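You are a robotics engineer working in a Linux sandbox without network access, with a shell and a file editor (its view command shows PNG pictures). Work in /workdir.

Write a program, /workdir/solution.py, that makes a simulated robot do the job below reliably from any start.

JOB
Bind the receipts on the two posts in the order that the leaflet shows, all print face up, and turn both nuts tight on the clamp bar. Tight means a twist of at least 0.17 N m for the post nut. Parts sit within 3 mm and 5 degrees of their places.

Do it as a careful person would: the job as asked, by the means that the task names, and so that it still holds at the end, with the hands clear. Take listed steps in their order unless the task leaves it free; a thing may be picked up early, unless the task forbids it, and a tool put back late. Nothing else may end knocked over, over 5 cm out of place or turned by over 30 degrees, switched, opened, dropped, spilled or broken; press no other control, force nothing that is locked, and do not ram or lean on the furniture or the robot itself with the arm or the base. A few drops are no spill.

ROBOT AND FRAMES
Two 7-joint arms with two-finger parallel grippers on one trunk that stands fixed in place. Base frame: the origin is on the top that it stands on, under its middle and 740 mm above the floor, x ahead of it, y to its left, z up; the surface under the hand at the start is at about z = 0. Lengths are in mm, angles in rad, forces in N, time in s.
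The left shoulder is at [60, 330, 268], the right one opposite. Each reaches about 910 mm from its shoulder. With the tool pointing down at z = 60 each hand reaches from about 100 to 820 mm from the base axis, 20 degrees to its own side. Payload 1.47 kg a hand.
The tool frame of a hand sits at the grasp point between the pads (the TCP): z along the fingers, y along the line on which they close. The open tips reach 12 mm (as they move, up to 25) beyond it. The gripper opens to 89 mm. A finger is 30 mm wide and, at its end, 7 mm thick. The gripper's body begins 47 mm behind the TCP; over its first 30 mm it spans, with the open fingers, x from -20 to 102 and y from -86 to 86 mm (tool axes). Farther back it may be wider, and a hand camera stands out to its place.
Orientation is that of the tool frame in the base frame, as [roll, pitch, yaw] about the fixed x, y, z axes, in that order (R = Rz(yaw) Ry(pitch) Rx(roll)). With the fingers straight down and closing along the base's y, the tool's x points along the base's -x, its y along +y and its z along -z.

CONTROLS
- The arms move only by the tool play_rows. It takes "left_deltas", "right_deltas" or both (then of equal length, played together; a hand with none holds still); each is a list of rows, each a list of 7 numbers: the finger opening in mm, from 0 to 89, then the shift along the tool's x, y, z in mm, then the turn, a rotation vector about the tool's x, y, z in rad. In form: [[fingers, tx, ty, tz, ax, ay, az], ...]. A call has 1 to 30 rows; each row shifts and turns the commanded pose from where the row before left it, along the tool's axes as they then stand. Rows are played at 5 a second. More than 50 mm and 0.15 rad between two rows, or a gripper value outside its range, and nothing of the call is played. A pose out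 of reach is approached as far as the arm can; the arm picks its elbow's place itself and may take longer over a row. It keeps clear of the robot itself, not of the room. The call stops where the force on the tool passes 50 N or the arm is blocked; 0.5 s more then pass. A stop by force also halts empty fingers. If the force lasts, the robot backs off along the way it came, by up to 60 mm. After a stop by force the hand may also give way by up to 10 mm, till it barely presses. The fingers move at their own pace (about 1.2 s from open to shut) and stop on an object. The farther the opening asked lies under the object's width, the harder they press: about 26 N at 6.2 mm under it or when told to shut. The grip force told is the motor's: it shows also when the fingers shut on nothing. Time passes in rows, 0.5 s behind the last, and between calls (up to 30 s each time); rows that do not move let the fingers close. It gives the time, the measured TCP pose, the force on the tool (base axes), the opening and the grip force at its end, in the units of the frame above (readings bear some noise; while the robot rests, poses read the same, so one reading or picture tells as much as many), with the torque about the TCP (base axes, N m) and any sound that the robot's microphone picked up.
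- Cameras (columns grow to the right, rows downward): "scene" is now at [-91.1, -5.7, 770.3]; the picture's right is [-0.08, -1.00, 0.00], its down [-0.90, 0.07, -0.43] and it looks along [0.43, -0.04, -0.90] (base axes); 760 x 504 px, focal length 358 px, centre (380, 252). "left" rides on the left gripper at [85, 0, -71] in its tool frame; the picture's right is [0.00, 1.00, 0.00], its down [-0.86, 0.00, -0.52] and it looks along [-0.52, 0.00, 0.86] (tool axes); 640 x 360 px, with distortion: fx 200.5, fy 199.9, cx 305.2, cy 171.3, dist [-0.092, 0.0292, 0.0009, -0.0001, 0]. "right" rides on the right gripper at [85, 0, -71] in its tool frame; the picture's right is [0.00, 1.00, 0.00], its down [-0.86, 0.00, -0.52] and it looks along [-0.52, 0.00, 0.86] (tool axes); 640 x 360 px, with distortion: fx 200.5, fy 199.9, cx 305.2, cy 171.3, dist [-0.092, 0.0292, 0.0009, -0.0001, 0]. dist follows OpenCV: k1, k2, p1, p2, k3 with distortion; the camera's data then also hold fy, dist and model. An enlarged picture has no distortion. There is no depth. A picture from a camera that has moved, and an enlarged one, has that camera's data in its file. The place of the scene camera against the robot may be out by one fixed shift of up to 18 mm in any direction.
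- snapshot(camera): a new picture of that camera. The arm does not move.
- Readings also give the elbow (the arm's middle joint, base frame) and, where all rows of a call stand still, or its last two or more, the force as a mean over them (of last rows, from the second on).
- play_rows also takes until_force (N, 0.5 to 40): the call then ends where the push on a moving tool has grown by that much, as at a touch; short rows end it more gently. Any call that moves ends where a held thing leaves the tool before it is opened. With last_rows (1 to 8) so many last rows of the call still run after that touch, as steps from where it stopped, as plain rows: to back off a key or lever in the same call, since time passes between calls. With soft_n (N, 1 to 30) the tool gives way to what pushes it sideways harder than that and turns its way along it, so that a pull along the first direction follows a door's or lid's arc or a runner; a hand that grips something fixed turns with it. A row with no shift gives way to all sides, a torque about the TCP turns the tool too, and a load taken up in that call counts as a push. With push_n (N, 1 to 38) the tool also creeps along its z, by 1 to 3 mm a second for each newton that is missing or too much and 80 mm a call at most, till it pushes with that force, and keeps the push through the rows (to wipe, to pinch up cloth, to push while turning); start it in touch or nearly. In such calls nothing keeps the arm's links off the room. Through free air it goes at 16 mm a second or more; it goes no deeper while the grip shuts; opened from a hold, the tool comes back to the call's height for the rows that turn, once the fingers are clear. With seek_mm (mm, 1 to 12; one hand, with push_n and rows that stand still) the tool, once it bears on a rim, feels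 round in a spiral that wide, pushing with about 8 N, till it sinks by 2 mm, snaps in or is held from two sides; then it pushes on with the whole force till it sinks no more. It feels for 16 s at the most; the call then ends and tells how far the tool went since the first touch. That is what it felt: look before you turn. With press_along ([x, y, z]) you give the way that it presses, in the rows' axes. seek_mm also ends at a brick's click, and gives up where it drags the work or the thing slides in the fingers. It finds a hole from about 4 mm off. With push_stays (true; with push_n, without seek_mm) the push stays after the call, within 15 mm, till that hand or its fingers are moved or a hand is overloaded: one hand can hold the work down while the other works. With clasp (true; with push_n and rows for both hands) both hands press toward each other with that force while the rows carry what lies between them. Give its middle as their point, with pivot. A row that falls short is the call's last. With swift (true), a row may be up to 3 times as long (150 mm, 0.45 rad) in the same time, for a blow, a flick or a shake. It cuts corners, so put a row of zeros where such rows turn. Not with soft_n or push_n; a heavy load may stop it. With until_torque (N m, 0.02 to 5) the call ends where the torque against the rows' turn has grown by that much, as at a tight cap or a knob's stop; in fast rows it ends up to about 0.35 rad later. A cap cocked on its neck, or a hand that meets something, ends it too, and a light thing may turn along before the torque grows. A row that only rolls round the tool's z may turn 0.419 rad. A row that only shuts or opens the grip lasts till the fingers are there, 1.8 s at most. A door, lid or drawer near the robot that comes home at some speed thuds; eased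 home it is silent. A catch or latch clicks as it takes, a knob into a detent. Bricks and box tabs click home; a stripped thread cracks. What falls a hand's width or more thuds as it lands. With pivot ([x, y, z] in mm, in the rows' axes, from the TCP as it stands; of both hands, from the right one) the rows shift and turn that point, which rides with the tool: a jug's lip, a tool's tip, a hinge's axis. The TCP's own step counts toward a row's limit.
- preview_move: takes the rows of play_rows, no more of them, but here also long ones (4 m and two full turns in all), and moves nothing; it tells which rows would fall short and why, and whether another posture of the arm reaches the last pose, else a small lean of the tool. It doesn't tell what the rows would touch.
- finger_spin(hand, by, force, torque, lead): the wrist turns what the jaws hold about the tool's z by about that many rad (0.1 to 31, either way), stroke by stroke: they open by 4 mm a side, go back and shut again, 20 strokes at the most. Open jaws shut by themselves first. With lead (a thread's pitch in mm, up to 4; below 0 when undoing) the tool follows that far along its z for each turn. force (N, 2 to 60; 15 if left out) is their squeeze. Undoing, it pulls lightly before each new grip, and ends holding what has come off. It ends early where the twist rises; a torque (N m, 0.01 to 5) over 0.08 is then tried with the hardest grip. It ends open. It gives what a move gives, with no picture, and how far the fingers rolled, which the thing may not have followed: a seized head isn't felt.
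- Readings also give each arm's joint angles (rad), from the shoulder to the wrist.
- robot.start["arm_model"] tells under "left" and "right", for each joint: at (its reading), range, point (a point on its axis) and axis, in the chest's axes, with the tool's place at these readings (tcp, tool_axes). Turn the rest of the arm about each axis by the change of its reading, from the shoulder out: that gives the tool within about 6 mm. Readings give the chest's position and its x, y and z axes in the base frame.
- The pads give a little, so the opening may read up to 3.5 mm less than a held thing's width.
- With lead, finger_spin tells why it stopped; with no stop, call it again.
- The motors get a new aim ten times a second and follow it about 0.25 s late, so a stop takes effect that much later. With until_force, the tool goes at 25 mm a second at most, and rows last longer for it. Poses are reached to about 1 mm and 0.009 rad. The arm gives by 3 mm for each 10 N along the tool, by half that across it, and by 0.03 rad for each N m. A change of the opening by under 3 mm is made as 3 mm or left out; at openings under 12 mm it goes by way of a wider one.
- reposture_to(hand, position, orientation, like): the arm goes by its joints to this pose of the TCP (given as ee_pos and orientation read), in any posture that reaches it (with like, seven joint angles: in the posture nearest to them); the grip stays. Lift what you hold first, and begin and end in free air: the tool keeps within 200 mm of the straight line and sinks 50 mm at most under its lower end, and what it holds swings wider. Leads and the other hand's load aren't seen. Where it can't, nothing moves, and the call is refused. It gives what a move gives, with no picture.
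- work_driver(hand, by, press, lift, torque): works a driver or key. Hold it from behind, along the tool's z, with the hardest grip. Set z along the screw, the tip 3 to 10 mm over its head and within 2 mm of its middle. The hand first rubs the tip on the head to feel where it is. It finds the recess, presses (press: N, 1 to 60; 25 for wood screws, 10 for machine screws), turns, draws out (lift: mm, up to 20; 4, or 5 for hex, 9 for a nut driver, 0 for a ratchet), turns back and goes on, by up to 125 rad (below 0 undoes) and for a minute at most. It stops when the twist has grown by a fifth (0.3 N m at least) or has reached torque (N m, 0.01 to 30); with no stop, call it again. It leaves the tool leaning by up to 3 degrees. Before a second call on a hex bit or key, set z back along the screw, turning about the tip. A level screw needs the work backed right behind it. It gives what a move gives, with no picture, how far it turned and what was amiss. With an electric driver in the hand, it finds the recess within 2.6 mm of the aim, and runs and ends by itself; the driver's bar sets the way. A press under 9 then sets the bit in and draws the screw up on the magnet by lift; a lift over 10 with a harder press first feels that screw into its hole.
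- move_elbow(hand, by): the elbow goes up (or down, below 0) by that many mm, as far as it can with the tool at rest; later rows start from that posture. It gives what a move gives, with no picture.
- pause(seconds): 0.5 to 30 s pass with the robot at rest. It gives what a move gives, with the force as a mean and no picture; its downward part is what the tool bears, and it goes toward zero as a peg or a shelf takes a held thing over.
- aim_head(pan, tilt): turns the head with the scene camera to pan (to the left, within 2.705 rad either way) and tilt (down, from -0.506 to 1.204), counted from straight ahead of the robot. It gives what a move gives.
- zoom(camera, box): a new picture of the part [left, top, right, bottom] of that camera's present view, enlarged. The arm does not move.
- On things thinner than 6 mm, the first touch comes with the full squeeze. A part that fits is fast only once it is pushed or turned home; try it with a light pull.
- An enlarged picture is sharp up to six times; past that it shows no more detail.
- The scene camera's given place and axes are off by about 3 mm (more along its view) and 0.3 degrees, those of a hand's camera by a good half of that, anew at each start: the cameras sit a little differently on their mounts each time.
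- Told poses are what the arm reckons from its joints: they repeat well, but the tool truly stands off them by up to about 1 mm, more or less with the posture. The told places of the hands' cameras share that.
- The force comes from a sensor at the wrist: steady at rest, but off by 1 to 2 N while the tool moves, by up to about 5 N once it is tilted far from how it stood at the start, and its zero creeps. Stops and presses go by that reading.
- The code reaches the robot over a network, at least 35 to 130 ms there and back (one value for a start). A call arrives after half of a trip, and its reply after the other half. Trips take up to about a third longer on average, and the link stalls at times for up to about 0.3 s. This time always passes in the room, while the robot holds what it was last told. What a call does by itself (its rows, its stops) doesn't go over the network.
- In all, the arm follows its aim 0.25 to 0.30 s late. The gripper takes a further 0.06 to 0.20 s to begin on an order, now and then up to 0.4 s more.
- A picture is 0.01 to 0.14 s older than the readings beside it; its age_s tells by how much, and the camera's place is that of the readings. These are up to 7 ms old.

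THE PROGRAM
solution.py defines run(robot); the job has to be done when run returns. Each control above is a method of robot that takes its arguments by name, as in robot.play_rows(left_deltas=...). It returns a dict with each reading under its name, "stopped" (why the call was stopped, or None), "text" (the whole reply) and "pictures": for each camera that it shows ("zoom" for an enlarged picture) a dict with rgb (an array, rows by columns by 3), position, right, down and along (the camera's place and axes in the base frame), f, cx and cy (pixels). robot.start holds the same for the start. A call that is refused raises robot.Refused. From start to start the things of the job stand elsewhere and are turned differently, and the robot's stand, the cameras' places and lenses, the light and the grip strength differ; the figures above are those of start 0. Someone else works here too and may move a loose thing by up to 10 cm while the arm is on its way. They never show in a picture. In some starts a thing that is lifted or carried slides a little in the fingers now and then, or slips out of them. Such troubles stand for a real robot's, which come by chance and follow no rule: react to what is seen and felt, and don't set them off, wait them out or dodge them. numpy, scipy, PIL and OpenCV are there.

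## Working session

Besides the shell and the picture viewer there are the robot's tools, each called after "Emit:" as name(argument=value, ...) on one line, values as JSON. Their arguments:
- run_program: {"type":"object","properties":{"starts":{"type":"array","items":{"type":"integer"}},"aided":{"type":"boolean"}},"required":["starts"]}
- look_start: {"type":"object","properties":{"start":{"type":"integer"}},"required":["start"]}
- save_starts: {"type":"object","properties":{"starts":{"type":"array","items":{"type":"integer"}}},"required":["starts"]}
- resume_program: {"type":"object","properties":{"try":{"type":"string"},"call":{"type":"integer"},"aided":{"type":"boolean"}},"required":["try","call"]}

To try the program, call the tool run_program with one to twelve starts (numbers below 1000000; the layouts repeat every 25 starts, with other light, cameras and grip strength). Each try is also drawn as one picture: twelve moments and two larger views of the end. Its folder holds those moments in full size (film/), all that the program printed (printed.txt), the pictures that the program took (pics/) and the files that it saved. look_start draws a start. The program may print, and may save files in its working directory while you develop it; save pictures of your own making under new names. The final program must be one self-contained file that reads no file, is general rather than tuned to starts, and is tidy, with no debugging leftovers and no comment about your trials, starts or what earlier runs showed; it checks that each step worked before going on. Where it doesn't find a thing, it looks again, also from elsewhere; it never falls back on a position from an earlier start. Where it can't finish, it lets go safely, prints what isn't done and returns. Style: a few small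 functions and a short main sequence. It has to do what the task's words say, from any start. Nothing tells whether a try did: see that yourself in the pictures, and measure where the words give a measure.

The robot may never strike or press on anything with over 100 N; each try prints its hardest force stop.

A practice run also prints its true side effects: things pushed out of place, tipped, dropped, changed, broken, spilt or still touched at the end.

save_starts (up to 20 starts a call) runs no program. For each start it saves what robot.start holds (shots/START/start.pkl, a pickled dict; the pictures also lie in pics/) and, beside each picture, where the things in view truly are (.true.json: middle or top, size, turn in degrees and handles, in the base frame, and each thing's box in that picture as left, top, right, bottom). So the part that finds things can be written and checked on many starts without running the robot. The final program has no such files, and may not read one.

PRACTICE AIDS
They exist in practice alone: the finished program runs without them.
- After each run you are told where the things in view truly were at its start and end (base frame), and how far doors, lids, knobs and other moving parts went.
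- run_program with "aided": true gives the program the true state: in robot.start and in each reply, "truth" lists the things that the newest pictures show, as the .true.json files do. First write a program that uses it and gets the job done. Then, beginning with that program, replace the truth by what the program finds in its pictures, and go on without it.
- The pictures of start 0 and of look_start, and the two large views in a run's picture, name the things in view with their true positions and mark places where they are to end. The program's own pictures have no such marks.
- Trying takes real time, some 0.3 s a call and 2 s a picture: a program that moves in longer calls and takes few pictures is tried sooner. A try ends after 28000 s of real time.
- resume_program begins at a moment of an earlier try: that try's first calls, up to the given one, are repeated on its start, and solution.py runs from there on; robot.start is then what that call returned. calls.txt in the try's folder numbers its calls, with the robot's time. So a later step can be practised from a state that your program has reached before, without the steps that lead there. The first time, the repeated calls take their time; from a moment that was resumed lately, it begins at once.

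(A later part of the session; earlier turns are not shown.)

```bash
cd /workdir; cat runs/032_start0/printed.txt | cut -c1-150
```

```text
  15 #22 L 0 (305.0, -68.0, 91.0) ['28 LLLLLLLL', '20 .RRLRRR.']
  15 #38 L 1 (351.0, -122.0, -85.0) ['19 RRR.RR.R', '25 LLLLLLLL']
  15 #54 L 2 (305.0, -153.0, -82.0) ['14 ..RR....', '28 LLLLLLLL']
  15 #63 L 3 (69.0, -188.0, 94.0) ['14 ........', '1 .']
  15 #79 L 4 (307.0, -63.0, -93.0) ['24 R.RRLRRR', '28 LLLLLLLL']
  15 #95 L 5 (304.0, -145.0, -90.0) ['16 R.R.R..R', '30 LLLLLLLL']
  15 #111 L 6 (302.0, -19.0, 94.0) ['28 LLLLLLLL', '24 .RRRRRRR']
  15 #127 L 7 (241.0, -26.0, 76.0) ['27 LLLLLLLL', '20 .LRLRLLR']
  15 #143 L 8 (240.0, -14.0, 38.0) ['26 LRLRLLRR', '26 R.L.LR.R']
  15 #159 L 9 (290.0, -52.0, -91.0) ['20 .RRRL.RR', '28 LLLLLLLL']
  15 #175 L 10 (259.0, -60.0, 65.0) ['28 LLLLLLLR', '18 L..LRLR.']
  15 #191 L 11 (292.0, -57.0, -91.0) ['22 R.RRRLR.', '28 LLLLLLLL']
  15 #207 L 12 (317.0, -342.0, -85.0) ['16 RR..R.R.', '26 LLLLLLLL']
  15 #223 L 13 (306.0, 44.0, 84.0) ['28 LLLLLLLL', '30 RR.RRRRR']
  15 #239 L 14 (234.0, -293.0, 168.0) ['21 LL..L.L.', '14 ........']
  15 #255 L 15 (323.0, -72.0, -88.0) ['24 .RRRRRRL', '24 LLLLLLLL']
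  15 #271 L 16 (305.0, 31.0, 83.0) ['28 LLLLLLLL', '28 R.RRRRRR']
  15 #287 L 17 (194.0, -17.0, -34.0) ['24 RRRRRRRR', '22 LLLLLLL.']
  15 #303 L 18 (325.0, -52.0, 138.0) ['28 LLLLLLLL', '24 RRRRRRRR']
  15 #319 L 19 (274.0, -62.0, -64.0) ['18 RRRR....', '28 LLLLLLLL']
  15 #335 L 20 (336.0, -80.0, -101.0) ['24 R.LRRRRR', '21 LLLLLLLL']
  15 #350 L 21 (216.0, -320.0, -68.0) ['7 .R.R.RR', '14 ........']
  15 #366 L 22 (295.0, 33.0, 101.0) ['28 LLLLLLLL', '24 .RRRRRRR']
  15 #382 L 23 (325.0, -19.0, -88.0) ['24 R.RRRRRR', '24 LLLLLLLL']
  15 #398 L 24 (334.0, -267.0, 0.0) ['22 RRRRRRR.', '22 LLLLLLLL']
  15 #433 nut [  40. -223.] right ['......t.', '......t.', '......t.', '.....Yt.', '.....Yt.']
  15 #468 nut [  40. -223.] left ['..t.....', '..t.....', '..t.....', '..t.....', '..t..Y..']
  15 #508 nut [-21. -98.] right ['........', '.YYY....', '........', '........', '........']
  15 #543 nut [-21. -98.] left ['..t.....', '..t.....', '..t.....', '..t.....', '..t.....']
  15 #578 nut [98.  1.] right ['YY.Y.YtY', '...YYYt.', '...YYYt.', '...YYYt.', '...YYYt.']
  15 #613 nut [98.  1.] left ['YYtY.Y.Y', '..tYYY..', '..tYYY..', '..tYYY..', '..tYYY..']
  15 #646 nut [ 155. -330.] right ['....t...', '....t...', '....t...', 't...t...', 't...t...']
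  15 #681 nut [ 155. -330.] left ['..t.....', '..t.....', '..t.....', '..t.....', '..t.....']
  15 #716 nut [  23. -134.] right ['YYYYYYtY', 'Y...YYtY', '....YYt.', '....Y.t.', '....Y.t.']
  15 #751 nut [  23. -134.] left ['..t.Y...', '..t.YY..', '..t.YY..', '..t.Y...', '..t.Y...']
  15 #786 nut [ 21. 111.] right ['.Y....t.', '...YY.t.', '....Y.t.', '....Y.t.', '....Y.t.']
  15 #821 nut [ 21. 111.] left ['YYtYY..Y', '..tYY...', '..t.Y...', '..t.Y...', '..t.Y...']
  15 #856 nut [  38. -184.] right ['......t.', '.....Yt.', '.....Yt.', '.....Yt.', 'Y....Yt.']
  15 #891 nut [  38. -184.] left ['..t.....', '..t.....', '..t.....', '..t..Y..', '..t..Y..']
end: robot time 15, calls 891, cpu 3
```

```bash
cd /workdir && ls && wc -l src/*.py && cat build.py && cat src/a_head.py
```

```text
build.py
dev
mont.py
pics
runs
shots
solution.py
src
src_v1
src_v2
start0
view
   90 src/a_head.py
  248 src/b_see.py
  211 src/c_move.py
  597 src/d_job.py
   61 src/z_debug.py
 1207 total
import sys,re
"""build.py [final | extra.py]"""
arg=sys.argv[1:] 
text=''.join(open('/workdir/src/'+f).read() for f in('a_head.py','b_see.py','c_move.py','d_job.py'))
if arg==['final']:
    text=''.join(l for l in text.splitlines(True) if not l.rstrip().endswith('#D'))
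else:
    text+=''.join('\n\n'+open(a).read() for a in arg)+open('/workdir/src/z_debug.py').read()
compile(text,'solution.py','exec')
open('/workdir/solution.py','w').write(text);print(len(text.splitlines()),'lines')
"""Binds the receipts: wads, dividers, cover and clamp bar go onto the posts, then both nuts are turned tight.

Lengths are in mm, angles in rad. A pose is a 4x4 matrix in the base frame. A part's frame lies in the middle
of its top face, x along its length, y toward its holes, z out of its print.
"""
import contextlib
import itertools
from dataclasses import dataclass, field, replace

import cv2
import numpy as np
from scipy.spatial.transform import Rotation


@dataclass(frozen=True)
class Part:
    name: str
    size: tuple           # length, width, thickness
    colour: tuple         # log red/green, log blue/green and log brightness, each against the wood of the top
    holes: tuple = ()     # x, y, radius
    label: tuple = ()     # left, bottom, right, top
    tab: float = None     # y of a divider's tab
    shade: float = 0.35   # how far the log brightness may stray
    rounding: float = 0   # radius of its edges
    load: tuple = field(default=(), compare=False)    # blocks that stand on it and hide its edges


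def punched(y):
    return (-40, y, 3.25), (40, y, 3.25)


def wad(name, colour):
    return Part(name + " wad", WAD_SIZE, colour, punched(15.5))


def divider(name, colour, tab):
    return Part(name + " divider", (130, 55, 1.5), colour, punched(15.5), tab=tab, shade=0.5)


WAD_SIZE = (130, 55, 12)
NAVY = (-0.37, 0.57, -0.62)
BACK = Part("binder back", (156, 70, 9), NAVY, label=(-66.1, 5.8, 54.1, 25.2), rounding=2.3)
COVER = Part("cover", (134, 57, 3), NAVY, punched(15.5), label=(-38, -21, 38, -1))
BAR = Part("clamp bar", (120, 18, 9), (-0.22, 0.34, 0.35), punched(0), shade=0.7)
BAR_ON_EDGE = replace(BAR, size=(120, 9, 18), holes=())
NUT = Part("nut", (25, 25, 16), (-0.2, 0.31, -0.85), ((0, 0, 2.85),), shade=0.5)
FINGERS = Part("fingers", (30, 104, 0), NUT.colour, shade=1)
LEAFLET_ORDER = (
    wad("white", (-0.2, 0.28, 0.5)), divider("red", (0.79, 0.26, -0.31), -20.6),
    wad("yellow", (-0.15, -0.22, 0.36)), divider("green", (-0.93, -0.2, -0.37), -6.9),
    wad("pink", (0.11, 0.38, 0.3)), divider("orange", (0.4, -0.4, -0.05), 6.9),
    wad("blue", (-0.44, 0.5, 0.3)), divider("purple", (0.2, 0.99, -0.12), 20.6),
    COVER, BAR)
POSTS = np.array([[-46, 15.5, 78], [34, 15.5, 78]])   # their tips, in the frame of the back


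# ---------------------------------------------------------------- poses

def pose(position=(0, 0, 0), turn=(0, 0, 0)):
    matrix = np.eye(4)
    matrix[:3, :3] = Rotation.from_rotvec(turn).as_matrix()
    matrix[:3, 3] = position
    return matrix


def level(x, y, z, yaw=0.0):
    return pose((x, y, z), (0, 0, yaw))


def apply(matrix, points):
    return np.asarray(points, float) @ matrix[:3, :3].T + matrix[:3, 3]


def turn_of(matrix):
    return Rotation.from_matrix(matrix[:3, :3]).as_rotvec()


def yaw_of(matrix):
    return np.arctan2(matrix[1, 0], matrix[0, 0])


def tilt_of(matrix):
    return np.arccos(min(1.0, abs(matrix[2, 2])))


def wrap(angle):
    return (angle + np.pi) % (2 * np.pi) - np.pi


inv = np.linalg.inv
```

```bash
cd /workdir && cat src/b_see.py
```

```text
# ---------------------------------------------------------------- seeing

GOOD = 0.5      # share of a part's edges that has to be found
TRIED = []  #D


def project(picture, points):
    rays = points - picture["position"]
    depth = np.maximum(rays @ picture["along"], 1.0)
    return np.stack([picture["f"] * (rays @ picture["right"]) / depth + picture["cx"] - 0.5,
                     picture["f"] * (rays @ picture["down"]) / depth + picture["cy"] - 0.5], -1)


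def sample(image, pixels):
    """Colours at these pixels; NaN outside the picture."""
    return cv2.remap(image, pixels.astype(np.float32), None, cv2.INTER_LINEAR, borderValue=(np.nan,) * 3)


def tint(rgb):
    red, green, blue = np.moveaxis(np.log(rgb + 4.0), -1, 0)
    return np.stack([red - green, blue - green, (red + green + blue) / 3], -1)


def wood_tint(picture):
    """The tint of the wooden top, which stands for the camera's colour cast and exposure."""
    tints = tint(picture["rgb"][::3, ::3]).reshape(-1, 3)
    wooden = (np.abs(tints[:, :2] - (0.18, -0.31)) < 0.17).all(1)
    return np.median(tints[wooden], 0) if wooden.sum() > 200 else np.array([0.18, -0.31, 4.45])


def likeness(picture, rgb, part):
    """How well each colour suits the part, from 0 to 1. Vivid colours and black shift most with the light."""
    off = tint(rgb) - picture["wood"] - part.colour
    slack = 0.075 + 0.16 * np.hypot(part.colour[0] + 0.19, part.colour[1] - 0.31) + 0.04 * (part == NUT)
    far = (off[..., 0] ** 2 + off[..., 1] ** 2) / slack ** 2 + ((off[..., 2] + 0.1) / (1.4 * part.shade)) ** 2
    return np.nan_to_num(1 / (1 + (far / 2) ** 2))


def box_corners(left, bottom, right, top):
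    return np.array([[left, bottom], [right, bottom], [right, top], [left, top]], float)


def circle(x, y, radius, count):
    angles = np.arange(count) * 2 * np.pi / count
    return np.c_[x + radius * np.cos(angles), y + radius * np.sin(angles)]


def outline(part, margin=0):
    x, y = np.array(part.size[:2]) / 2 + margin
    if part == NUT:
        return circle(0, 0, x, 32)
    corners = box_corners(-x, -y, x, y)
    if part.tab is None:
        return corners
    return np.insert(corners, 2, box_corners(x, part.tab - 6.9, x + 14, part.tab + 6.9), axis=0)


def space_round(part, place, margin):
    """Points that span the part and a margin round it."""
    rim = outline(part, margin)
    return apply(place, np.c_[rim, np.zeros(len(rim))])


def line(start, end, spacing):
    """Rows of point and tangent along a straight edge."""
    start, way = np.array(start, float), np.subtract(end, start)
    length = np.linalg.norm(way)
    count = max(1, int(length / spacing)) if length > 0.5 else 0
    return np.array([[*(start + way * (i + 0.5) / count), *way / length] for i in range(count)]).reshape(-1, 6)


def contour(corners, eye, top=0, foot=0):
    """The edges of a counterclockwise polygon at the height top, but at foot where the eye sees its wall."""
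    edges = []
    for start, end in zip(corners, np.roll(corners, -1, 0)):
        z = foot if (eye[:2] - start) @ (end[1] - start[1], start[0] - end[0]) > 0 else top
        edges.append(line((*start, z), (*end, z), 3.5))
    return np.vstack(edges)


def grazed(edges, eye, radius):
    """Moves edges from the core of a rounded shape out to where the eye's rays graze it."""
    outward = np.cross(edges[:, 3:], eye - edges[:, :3])
    return np.c_[edges[:, :3] + radius * outward / np.linalg.norm(outward, axis=1, keepdims=True), edges[:, 3:]]


def finger_edges():
    """The outline of the wide open fingers as their camera sees it, in the tool frame."""
    spans = np.array([[(15, 52.1, -4), (15, 52.1, 9)], [(13.3, 50, 12.2), (13.3, 47.4, 12.2)],
                      [(8, 44.4, 10.2), (-12, 44.4, 10.2)], [(-14.3, 44.4, 8), (-14.3, 44.4, -20)]])
    return np.vstack([line(*ends, 0.8) for ends in (*spans, *spans[:, ::-1] * (1, -1, 1))])


def visible_edges(part, eye):
    """The part's edges as the eye sees them: rows of point, tangent and group (0 outline, 1 holes or posts, 2 label)."""
    if part == FINGERS:
        return np.pad(finger_edges(), ((0, 0), (0, 1)))
    thickness, radius = part.size[2], part.rounding
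    wall = 0 if part in (BAR, BAR_ON_EDGE, NUT) else thickness      # their walls mirror what lies round them
    groups = [(0, grazed(contour(outline(part, -radius), eye, -radius, radius - wall), eye, radius))]
    groups += [(1, contour(circle(*hole, 16)[::-1], eye, 0, -thickness * (thickness < 4))) for hole in part.holes]
    if part.label:
        groups.append((2, contour(box_corners(*part.label), eye)))
    if part == BACK:
        threads = [(tip - (0, 0, 15), tip - (0, 0, 2.5)) for tip in POSTS]
        groups += [(1, grazed(line(*ends[::way], 1), eye, 2.5)) for ends in threads for way in (1, -1)]
    return np.vstack([np.c_[edges, np.full(len(edges), group)] for group, edges in groups])


def as_block(part, place):
    """A block is a pose with the low and the high corner of a box."""
    rim = outline(part, 1)
    return place, (*rim.min(0), -part.size[2] - 0.5), (*rim.max(0), 0.3)


def moved(by, blocks):
    return tuple((by @ place, low, high) for place, low, high in blocks)


def hidden(points, eye, blocks):
    """Which points lie behind any of the blocks."""
    mask = np.zeros(len(points), bool)
    for place, low, high in blocks:
        start = apply(inv(place), eye)
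        rays = apply(inv(place), points) - start + 1e-9
        crossings = np.sort([(np.array(low) - start) / rays, (np.array(high) - start) / rays], 0)
        enter, leave = crossings[0].max(1), crossings[1].min(1)
        mask |= (enter < leave) & (enter < 1) & (leave > 0)
    return mask


def edges_in_view(picture, part, place, blocks):
    edges = visible_edges(part, apply(inv(place), picture["position"]))
    points = apply(place, edges[:, :3])
    pixels = project(picture, points)
    framed = ((pixels > 8) & (pixels + 8 < picture["rgb"].shape[1::-1])).all(1)
    return edges[framed & ~hidden(points, picture["position"], [*blocks, *moved(place, part.load)])]


def edge_offsets(picture, part, place, edges, reach):
    """For each edge point: how far off (px) the picture's edge lies, within about reach mm, and how clear it is."""
    rims = np.c_[edges[:, :2], np.where(edges[:, 2] == -WAD_SIZE[2], 0, edges[:, 2])]
    pixels, along, rims = (project(picture, apply(place, p)) for p in (edges[:, :3], edges[:, :3] + edges[:, 3:6], rims))
    along = (along - pixels) / (np.linalg.norm(along - pixels, axis=1, keepdims=True) + 1e-9)
    outward = along[:, ::-1] * (-1, 1)
    span = max(1.5, reach * picture["f"] / np.linalg.norm(place[:3, 3] - picture["position"]))
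    steps = np.arange(-int(1.5 * span) - 5, int(1.5 * span) + 5.1, 0.5)
    across = pixels[:, None] + steps[:, None] * outward[:, None]
    colours = np.mean([sample(picture["smooth"], across + shift * along[:, None]) for shift in (-1, 0, 1)], 0)
    change = np.nan_to_num(np.linalg.norm(colours[:, 8:-4] - colours[:, 4:-8], axis=2))
    steps, to_rim = steps[6:-6], ((rims - pixels) * outward).sum(1, keepdims=True)
    steps = np.where(abs(steps - to_rim) < abs(steps), steps - to_rim, steps)     # a wall shows by its rim or its foot
    own = likeness(picture, colours, part)
    border = np.where(edges[:, 6:] == 0, 0.15 + own[:, 1:-11] * (1.2 - own[:, 11:-1]), 1)
    peaks = (change >= np.roll(change, 1, 1)) & (change >= np.roll(change, -1, 1))
    merit = (peaks * np.sqrt(change) * border * np.exp(-0.5 * (steps / span) ** 2))[:, 1:-1]
    best, rows = merit.argmax(1) + 1, np.arange(len(edges))
    before, at, after = (change[rows, best + i] for i in (-1, 0, 1))
    offsets = steps[rows, best] + 0.25 * (before - after) / np.minimum(before - 2 * at + after, -1e-6)
    return outward, offsets, np.clip((at - 4) / 8, 0, 1) * (merit.max(1) > 0), span


def fit(picture, part, guess, slack, blocks=()):
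    """Refines a pose until the part's edges lie on the picture's. slack: how far its height (mm) and tilt may be off.

    Returns the pose and, for each group of edges in view, the share that was found; the outline comes first.
    """
    place = guess
    prior = np.diag(1 / np.array([30, 30, slack[0], slack[1], slack[1], 0.5]))
    for reach in (7, 5, 3.5, 2.5, 2.5, 1.5, 1.5, 1, 0.7, 0.7):
        edges = edges_in_view(picture, part, place, blocks)
        if len(edges) < 25:
            return place, [0.0]
        outward, offsets, clarity, span = edge_offsets(picture, part, place, edges, reach)
        pixels = project(picture, apply(place, edges[:, :3]))
        slopes = np.stack([((project(picture, apply(place @ pose(d[:3], d[3:]), edges[:, :3])) - pixels)
                            * outward).sum(1) for d in np.eye(6) * 1e-3], 1) * 1e3
        drift = inv(guess) @ place
        drift, step = np.r_[drift[:3, 3], turn_of(drift)], np.zeros(6)
        for scale in (span, span / 2, span / 3, span / 4):
            weights = clarity / (1 + ((offsets - slopes @ step) / scale) ** 2) ** 2 / scale ** 2 / 4
            step = np.linalg.solve(slopes.T * weights @ slopes + prior ** 2,
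                                   slopes.T @ (weights * offsets) - prior ** 2 @ drift)
        place = place @ pose(step[:3], step[3:])
    found = clarity * (np.abs(offsets - slopes @ step) < 0.7 * span)
    return place, [found[edges[:, 6] == group].mean() for group in np.unique(edges[:, 6])]


def patches(picture, part, plane, extent, count):
    """Poses in the plane, within extent (x, y) of its origin, of the patches most like the part in colour and shape."""
    cell = 2.0
    length, width, thickness = part.size
    xs, ys = (np.arange(-half - length / 2, half + length / 2, cell) for half in extent)
    grid = np.stack([*np.meshgrid(xs, ys), np.full((len(ys), len(xs)), -thickness / 2)], -1)
    like = likeness(picture, sample(picture["smooth"], project(picture, apply(plane, grid))), part).astype(np.float32)
    u, v = np.meshgrid(*[np.arange(-int(length / 3) - 4, int(length / 3) + 5) * cell] * 2)
    angles = [0] if part == NUT else np.radians(np.arange(-88, 90, 4))
    scores = []
    for angle in angles:
        x, y = u * np.cos(angle) + v * np.sin(angle), v * np.cos(angle) - u * np.sin(angle)
        out = np.hypot(x, y) - length / 2 if part == NUT else np.maximum(abs(x) - length / 2, abs(y) - width / 2)
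        rim, ring = (out < 0) & (out > -14), (out > 2) & (out < 10)
        scores.append(cv2.filter2D(like, -1, rim / rim.sum() - 0.8 * ring / ring.sum(), borderType=cv2.BORDER_CONSTANT))
    score, turn = np.max(scores, 0), np.argmax(scores, 0)
    for _ in range(count):
        at = np.unravel_index(score.argmax(), score.shape)
        if score[at] < 0.25:
            return
        yield plane @ level(*grid[at][:2], 0, angles[turn[at]])
        score[np.linalg.norm(grid - grid[at], axis=2) < max(width / 2, 25)] = 0


def coloured(picture, part, place, blocks):
    """Whether the rim of the part's top has its colour, as far as it is in view."""
    corners = outline(replace(part, tab=None), -3)
    points = apply(place, contour(corners, np.zeros(3))[:, :3])
    points = points[~hidden(points, picture["position"], [*blocks, *moved(place, part.load)])]
    return len(points) > 0 and likeness(picture, sample(picture["smooth"], project(picture, points[None])), part).mean() > 0.25


def detect(picture, part, plane, extent, blocks):
    """The part's pose at or near the plane's origin, or None. A freer fit has to be clearly better to be believed."""
    slacks = ((0.3, 0.003), (10, 0.003)) if part == NUT else ((10, 0.003), (10, 0.15))
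    turns = (0,) if part in (NUT, BAR, BAR_ON_EDGE) else (0, np.pi)
    guesses = [patch @ level(0, 0, 0, turn) for patch in patches(picture, part, plane, extent, 2) for turn in turns]
    best, least = None, GOOD
    for guess, (rank, slack) in itertools.product(guesses + [plane], enumerate(slacks)):
        place, shares = fit(picture, part, guess, slack, blocks)
        TRIED.append((min(shares), place))  #D
        another = part == NUT and abs(place[2, 3] - plane[2, 3]) > 30
        if min(shares) - 0.08 * rank > least and not another and coloured(picture, part, place, blocks):
            best, least = place, min(shares) - 0.08 * rank
    return best


def develop(picture, wood):
    return dict(picture, wood=wood, smooth=cv2.GaussianBlur(picture["rgb"].astype(np.float32), (0, 0), 0.7))


def box_round(lens, points):
    """The box, in a camera's whole picture, that takes in these points."""
    flat = (project(lens, points) - (lens["cx"], lens["cy"])) / lens["f"]
    square, (k1, k2, *_) = np.minimum((flat ** 2).sum(1, keepdims=True), 3), lens.get("dist", (0, 0))
    pixels = flat * (1 + k1 * square + k2 * square ** 2) * lens["f"] + (lens["cx"], lens["cy"])
    size = np.array(lens["rgb"].shape[1::-1])
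    return np.r_[np.clip(pixels.min(0) - 8, 0, size - 60), np.clip(pixels.max(0) + 8, 60, size)].astype(int).tolist()
```

```bash
cd /workdir && cat src/c_move.py
```

```text
# ---------------------------------------------------------------- moving

DOWN = pose(turn=(np.pi, 0, 0))     # turns a level frame into a tool frame with the fingers down
PARKED = [-0.3, -0.96, -0.39, 2.5, -0.32, 1.56, -0.53]
ERR = []  #D
TRAVEL = 150                        # height of the TCP at which a held part clears the posts and the cartons


class Setback(Exception):
    """A step did not work out; it may when it is begun anew."""


class NotFound(Setback):
    pass


class OutOfReach(Setback):
    pass


def fingertip(opening):
    """How far the fingertips reach beyond the TCP."""
    return np.interp(opening, [0, 25, 40, 55, 62, 70, 89], [24.8, 25.2, 24, 22, 20.7, 18.7, 12.2])


def raised(place, by):
    return level(0, 0, by) @ place


def at_height(place, z):
    return raised(place, z - place[2, 3])


def drawn_back(tool, by):
    return tool @ pose((0, 0, -by))


def hover(tool):
    return drawn_back(tool, (TRAVEL - tool[2, 3]) / -tool[2, 2])


def rows_along(start, goals, opening, step, turn_step):
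    rows = []
    for goal in goals:
        shift, turn = goal[:3, 3] - start[:3, 3], turn_of(inv(start) @ goal)
        count = int(max(np.linalg.norm(shift) / step, np.linalg.norm(turn) / turn_step)) + 1
        for i in range(count):
            axes = (start @ pose(turn=turn * i / count))[:3, :3]
            rows.append([float(value) for value in (opening, *shift @ axes / count, *turn / count)])
        start = goal
    return rows


class Arm:
    """One arm with its camera. tool is its measured pose, aim the commanded one, from which the rows go on."""

    def __init__(self, robot, name):
        self.robot, self.name, self.side = robot, name, 1 if name == "left" else -1
        self.base = np.array([60, 330 * self.side])
        self.opening, self.parked = 89, False
        self.read(robot.start)
        self.aim = self.tool
        self.lens, self.lens_tool = robot.start["pictures"][name], self.tool
        self.eye, self.wood = apply(inv(self.tool), self.lens["position"]), wood_tint(self.lens)

    def read(self, reply):
        turn = Rotation.from_euler("xyz", reply[self.name + "_orientation"]).as_rotvec()
        self.tool = pose(reply[self.name + "_ee_pos"], turn)
        self.width, self.torque = reply[self.name + "_grip_width"], reply[self.name + "_wrist_torque"][2]
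        self.wrist = -self.side * reply[self.name + "_joint angles"][6]     # grows as the tool rolls clockwise

    def play(self, rows, **limits):
        """Tells whether the rows were played to their end."""
        reply = self.robot.play_rows(**{self.name + "_deltas": rows}, **limits)
        self.read(reply)
        done = not reply["stopped"] and "out of reach" not in reply["text"]
        tell(self, reply, done)  #D
        if not done or "push_n" in limits:
            self.aim = self.tool
        return done

    def rest(self, count=1):
        return [[self.opening] + [0] * 6] * count

    def move(self, *goals, step=45, **limits):
        """Moves straight from goal to goal. Tells whether it got to the last."""
        rows = rows_along(self.aim, goals, self.opening, step, 0.14) + self.rest()
        self.aim, self.parked = goals[-1], False
        return all(self.play(rows[first:first + 30], **limits) for first in range(0, len(rows), 30))

    def sink(self, goal):
        """Goes straight down until it touches. The first legs are short, and each makes up for the play in the joints."""
        top, trim = self.aim[2, 3], np.zeros(2)
        for z in [*np.arange(top - 4, max(top - 38, goal[2, 3] + 2), -4), goal[2, 3]]:
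            trim += 0.6 * (self.aim[:2, 3] - trim - self.tool[:2, 3])
            touched = not self.move(level(*trim, 0) @ at_height(goal, z), step=5, until_force=4)
            ERR.append(np.linalg.norm(self.tool[:2, 3] - goal[:2, 3]))  #D
            if touched:
                break
        note("sink", np.array(ERR)); del ERR[:]  #D

    def roll(self, by, **limits):
        count = int(abs(by) / 0.4) + 1
        self.aim = self.aim @ pose(turn=(0, 0, by))
        return self.play([[self.opening, 0, 0, 0, 0, 0, by / count]] * count + self.rest(2), **limits)

    def grip(self, opening):
        self.opening = float(min(opening, 89))
        self.play(self.rest())

    def holds(self, part):
        return abs(self.width - part.size[1]) < 2.5

    def lift(self):
        if self.aim[2, 3] < TRAVEL - 1:
            self.move(at_height(self.aim, TRAVEL), step=25)

    def park(self):
        """Swings the arm out of the way of the other one and of the head's view."""
        if not self.parked:
            goal = level(200, 520 * self.side, 300) @ DOWN
            self.lift()
            self.move(*self.route(self.aim, goal))
            with contextlib.suppress(self.robot.Refused):
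                self.read(self.robot.reposture_to(hand=self.name, position=goal[:3, 3].tolist(),
                                                  orientation=[np.pi, 0, 0], like=PARKED))
                self.aim = goal
            self.parked = True

    def bearing(self, place):
        x, y = place[:2, 3] - self.base
        return np.arctan2(y, x)

    def twist(self, place):
        """How far the wrist is wound at this tool pose."""
        return wrap(yaw_of(place) - self.bearing(place))

    def route(self, start, goal):
        """Waypoints that keep off the arm's own base and turn the wrist the way it is free to."""
        yaws = [self.bearing(end) + self.twist(end) for end in (start, goal)]
        leans = [turn_of(level(0, 0, 0, -yaw) @ end @ DOWN) for yaw, end in zip(yaws, (start, goal))]
        nearest = min(300, *(np.linalg.norm(end[:2, 3] - self.base) + 40 for end in (start, goal)))
        points = []
        for share in (0.25, 0.5, 0.75):
            position, yaw, lean = (a + (b - a) * share for a, b in ((start[:3, 3], goal[:3, 3]), yaws, leans))
            out = position[:2] - self.base
            out *= max(1, nearest / np.linalg.norm(out))
            points.append(level(*(self.base + out), position[2], yaw) @ pose(turn=lean) @ DOWN)
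        return points + [goal]

    def plan(self, path):
        """Long rows that travel to the path's first pose and go on along it."""
        return rows_along(self.aim, self.route(self.aim, path[0]) + path[1:], self.opening, 1000, 4)

    def reaches(self, path):
        return reach_together({self: path})

    def travel(self, goal):
        if not self.move(*self.route(self.aim, goal)):
            raise Setback("the %s hand was stopped on its way" % self.name)
        off = inv(goal) @ self.tool
        if np.linalg.norm(off[:3, 3]) > 1.5 or np.linalg.norm(turn_of(off)) > 0.012:
            note("resync", off)  #D
            self.aim = self.tool

    def look(self, points):
        """An enlarged picture of the space round these points."""
        box = box_round(self.lens, apply(self.lens_tool @ inv(self.tool), points))
        picture = self.robot.zoom(camera=self.name, box=box)["pictures"]["zoom"]
        return develop(dict(picture, position=apply(self.tool, self.eye)), self.wood)

    def blocks(self):
        """The gripper, as boxes that hide things from its camera."""
        half, tip = self.width / 2, fingertip(self.width)
        boxes = [((-45, -65, -200), (45, 65, -46))]
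        for side in (-1, 1):
            for x, outer, low in ((16, half + 12, tip + 1), (19, half + 44, tip - 36)):
                boxes.append(((-x, min(side * half, side * outer), -50), (x, max(side * half, side * outer), low)))
        return [(self.tool, low, high) for low, high in boxes]


def reach_together(paths):
    """Whether these hands, one after the other, can each follow its path."""
    plans, deltas = {arm: arm.plan(path) for arm, path in paths.items()}, {}
    for arm in plans:
        deltas[arm.name + "_deltas"] = [row for mover, rows in plans.items()
                                        for row in (rows if mover is arm else arm.rest(len(rows)))]
    try:
        text = arm.robot.preview_move(**deltas)["text"]
    except arm.robot.Refused as refusal:
        text = str(refusal)
    if "every row is in reach" not in text: note("  no:", [(a.name, show(p[1 % len(p)])) for a, p in paths.items()], len(deltas[arm.name + "_deltas"]), text[:260].replace("\n", " "))  #D
    return "every row is in reach" in text


class Head:
    """The scene camera, aimed at the middle of the top."""

    def __init__(self, robot):
        self.robot = robot
        robot.aim_head(pan=-0.15, tilt=1.15)
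        self.lens = robot.snapshot(camera="scene")["pictures"]["scene"]
        self.wood = wood_tint(self.lens)

    def look(self, points):
        return develop(self.robot.zoom(camera="scene", box=box_round(self.lens, points))["pictures"]["zoom"], self.wood)

    def blocks(self):
        return []
```

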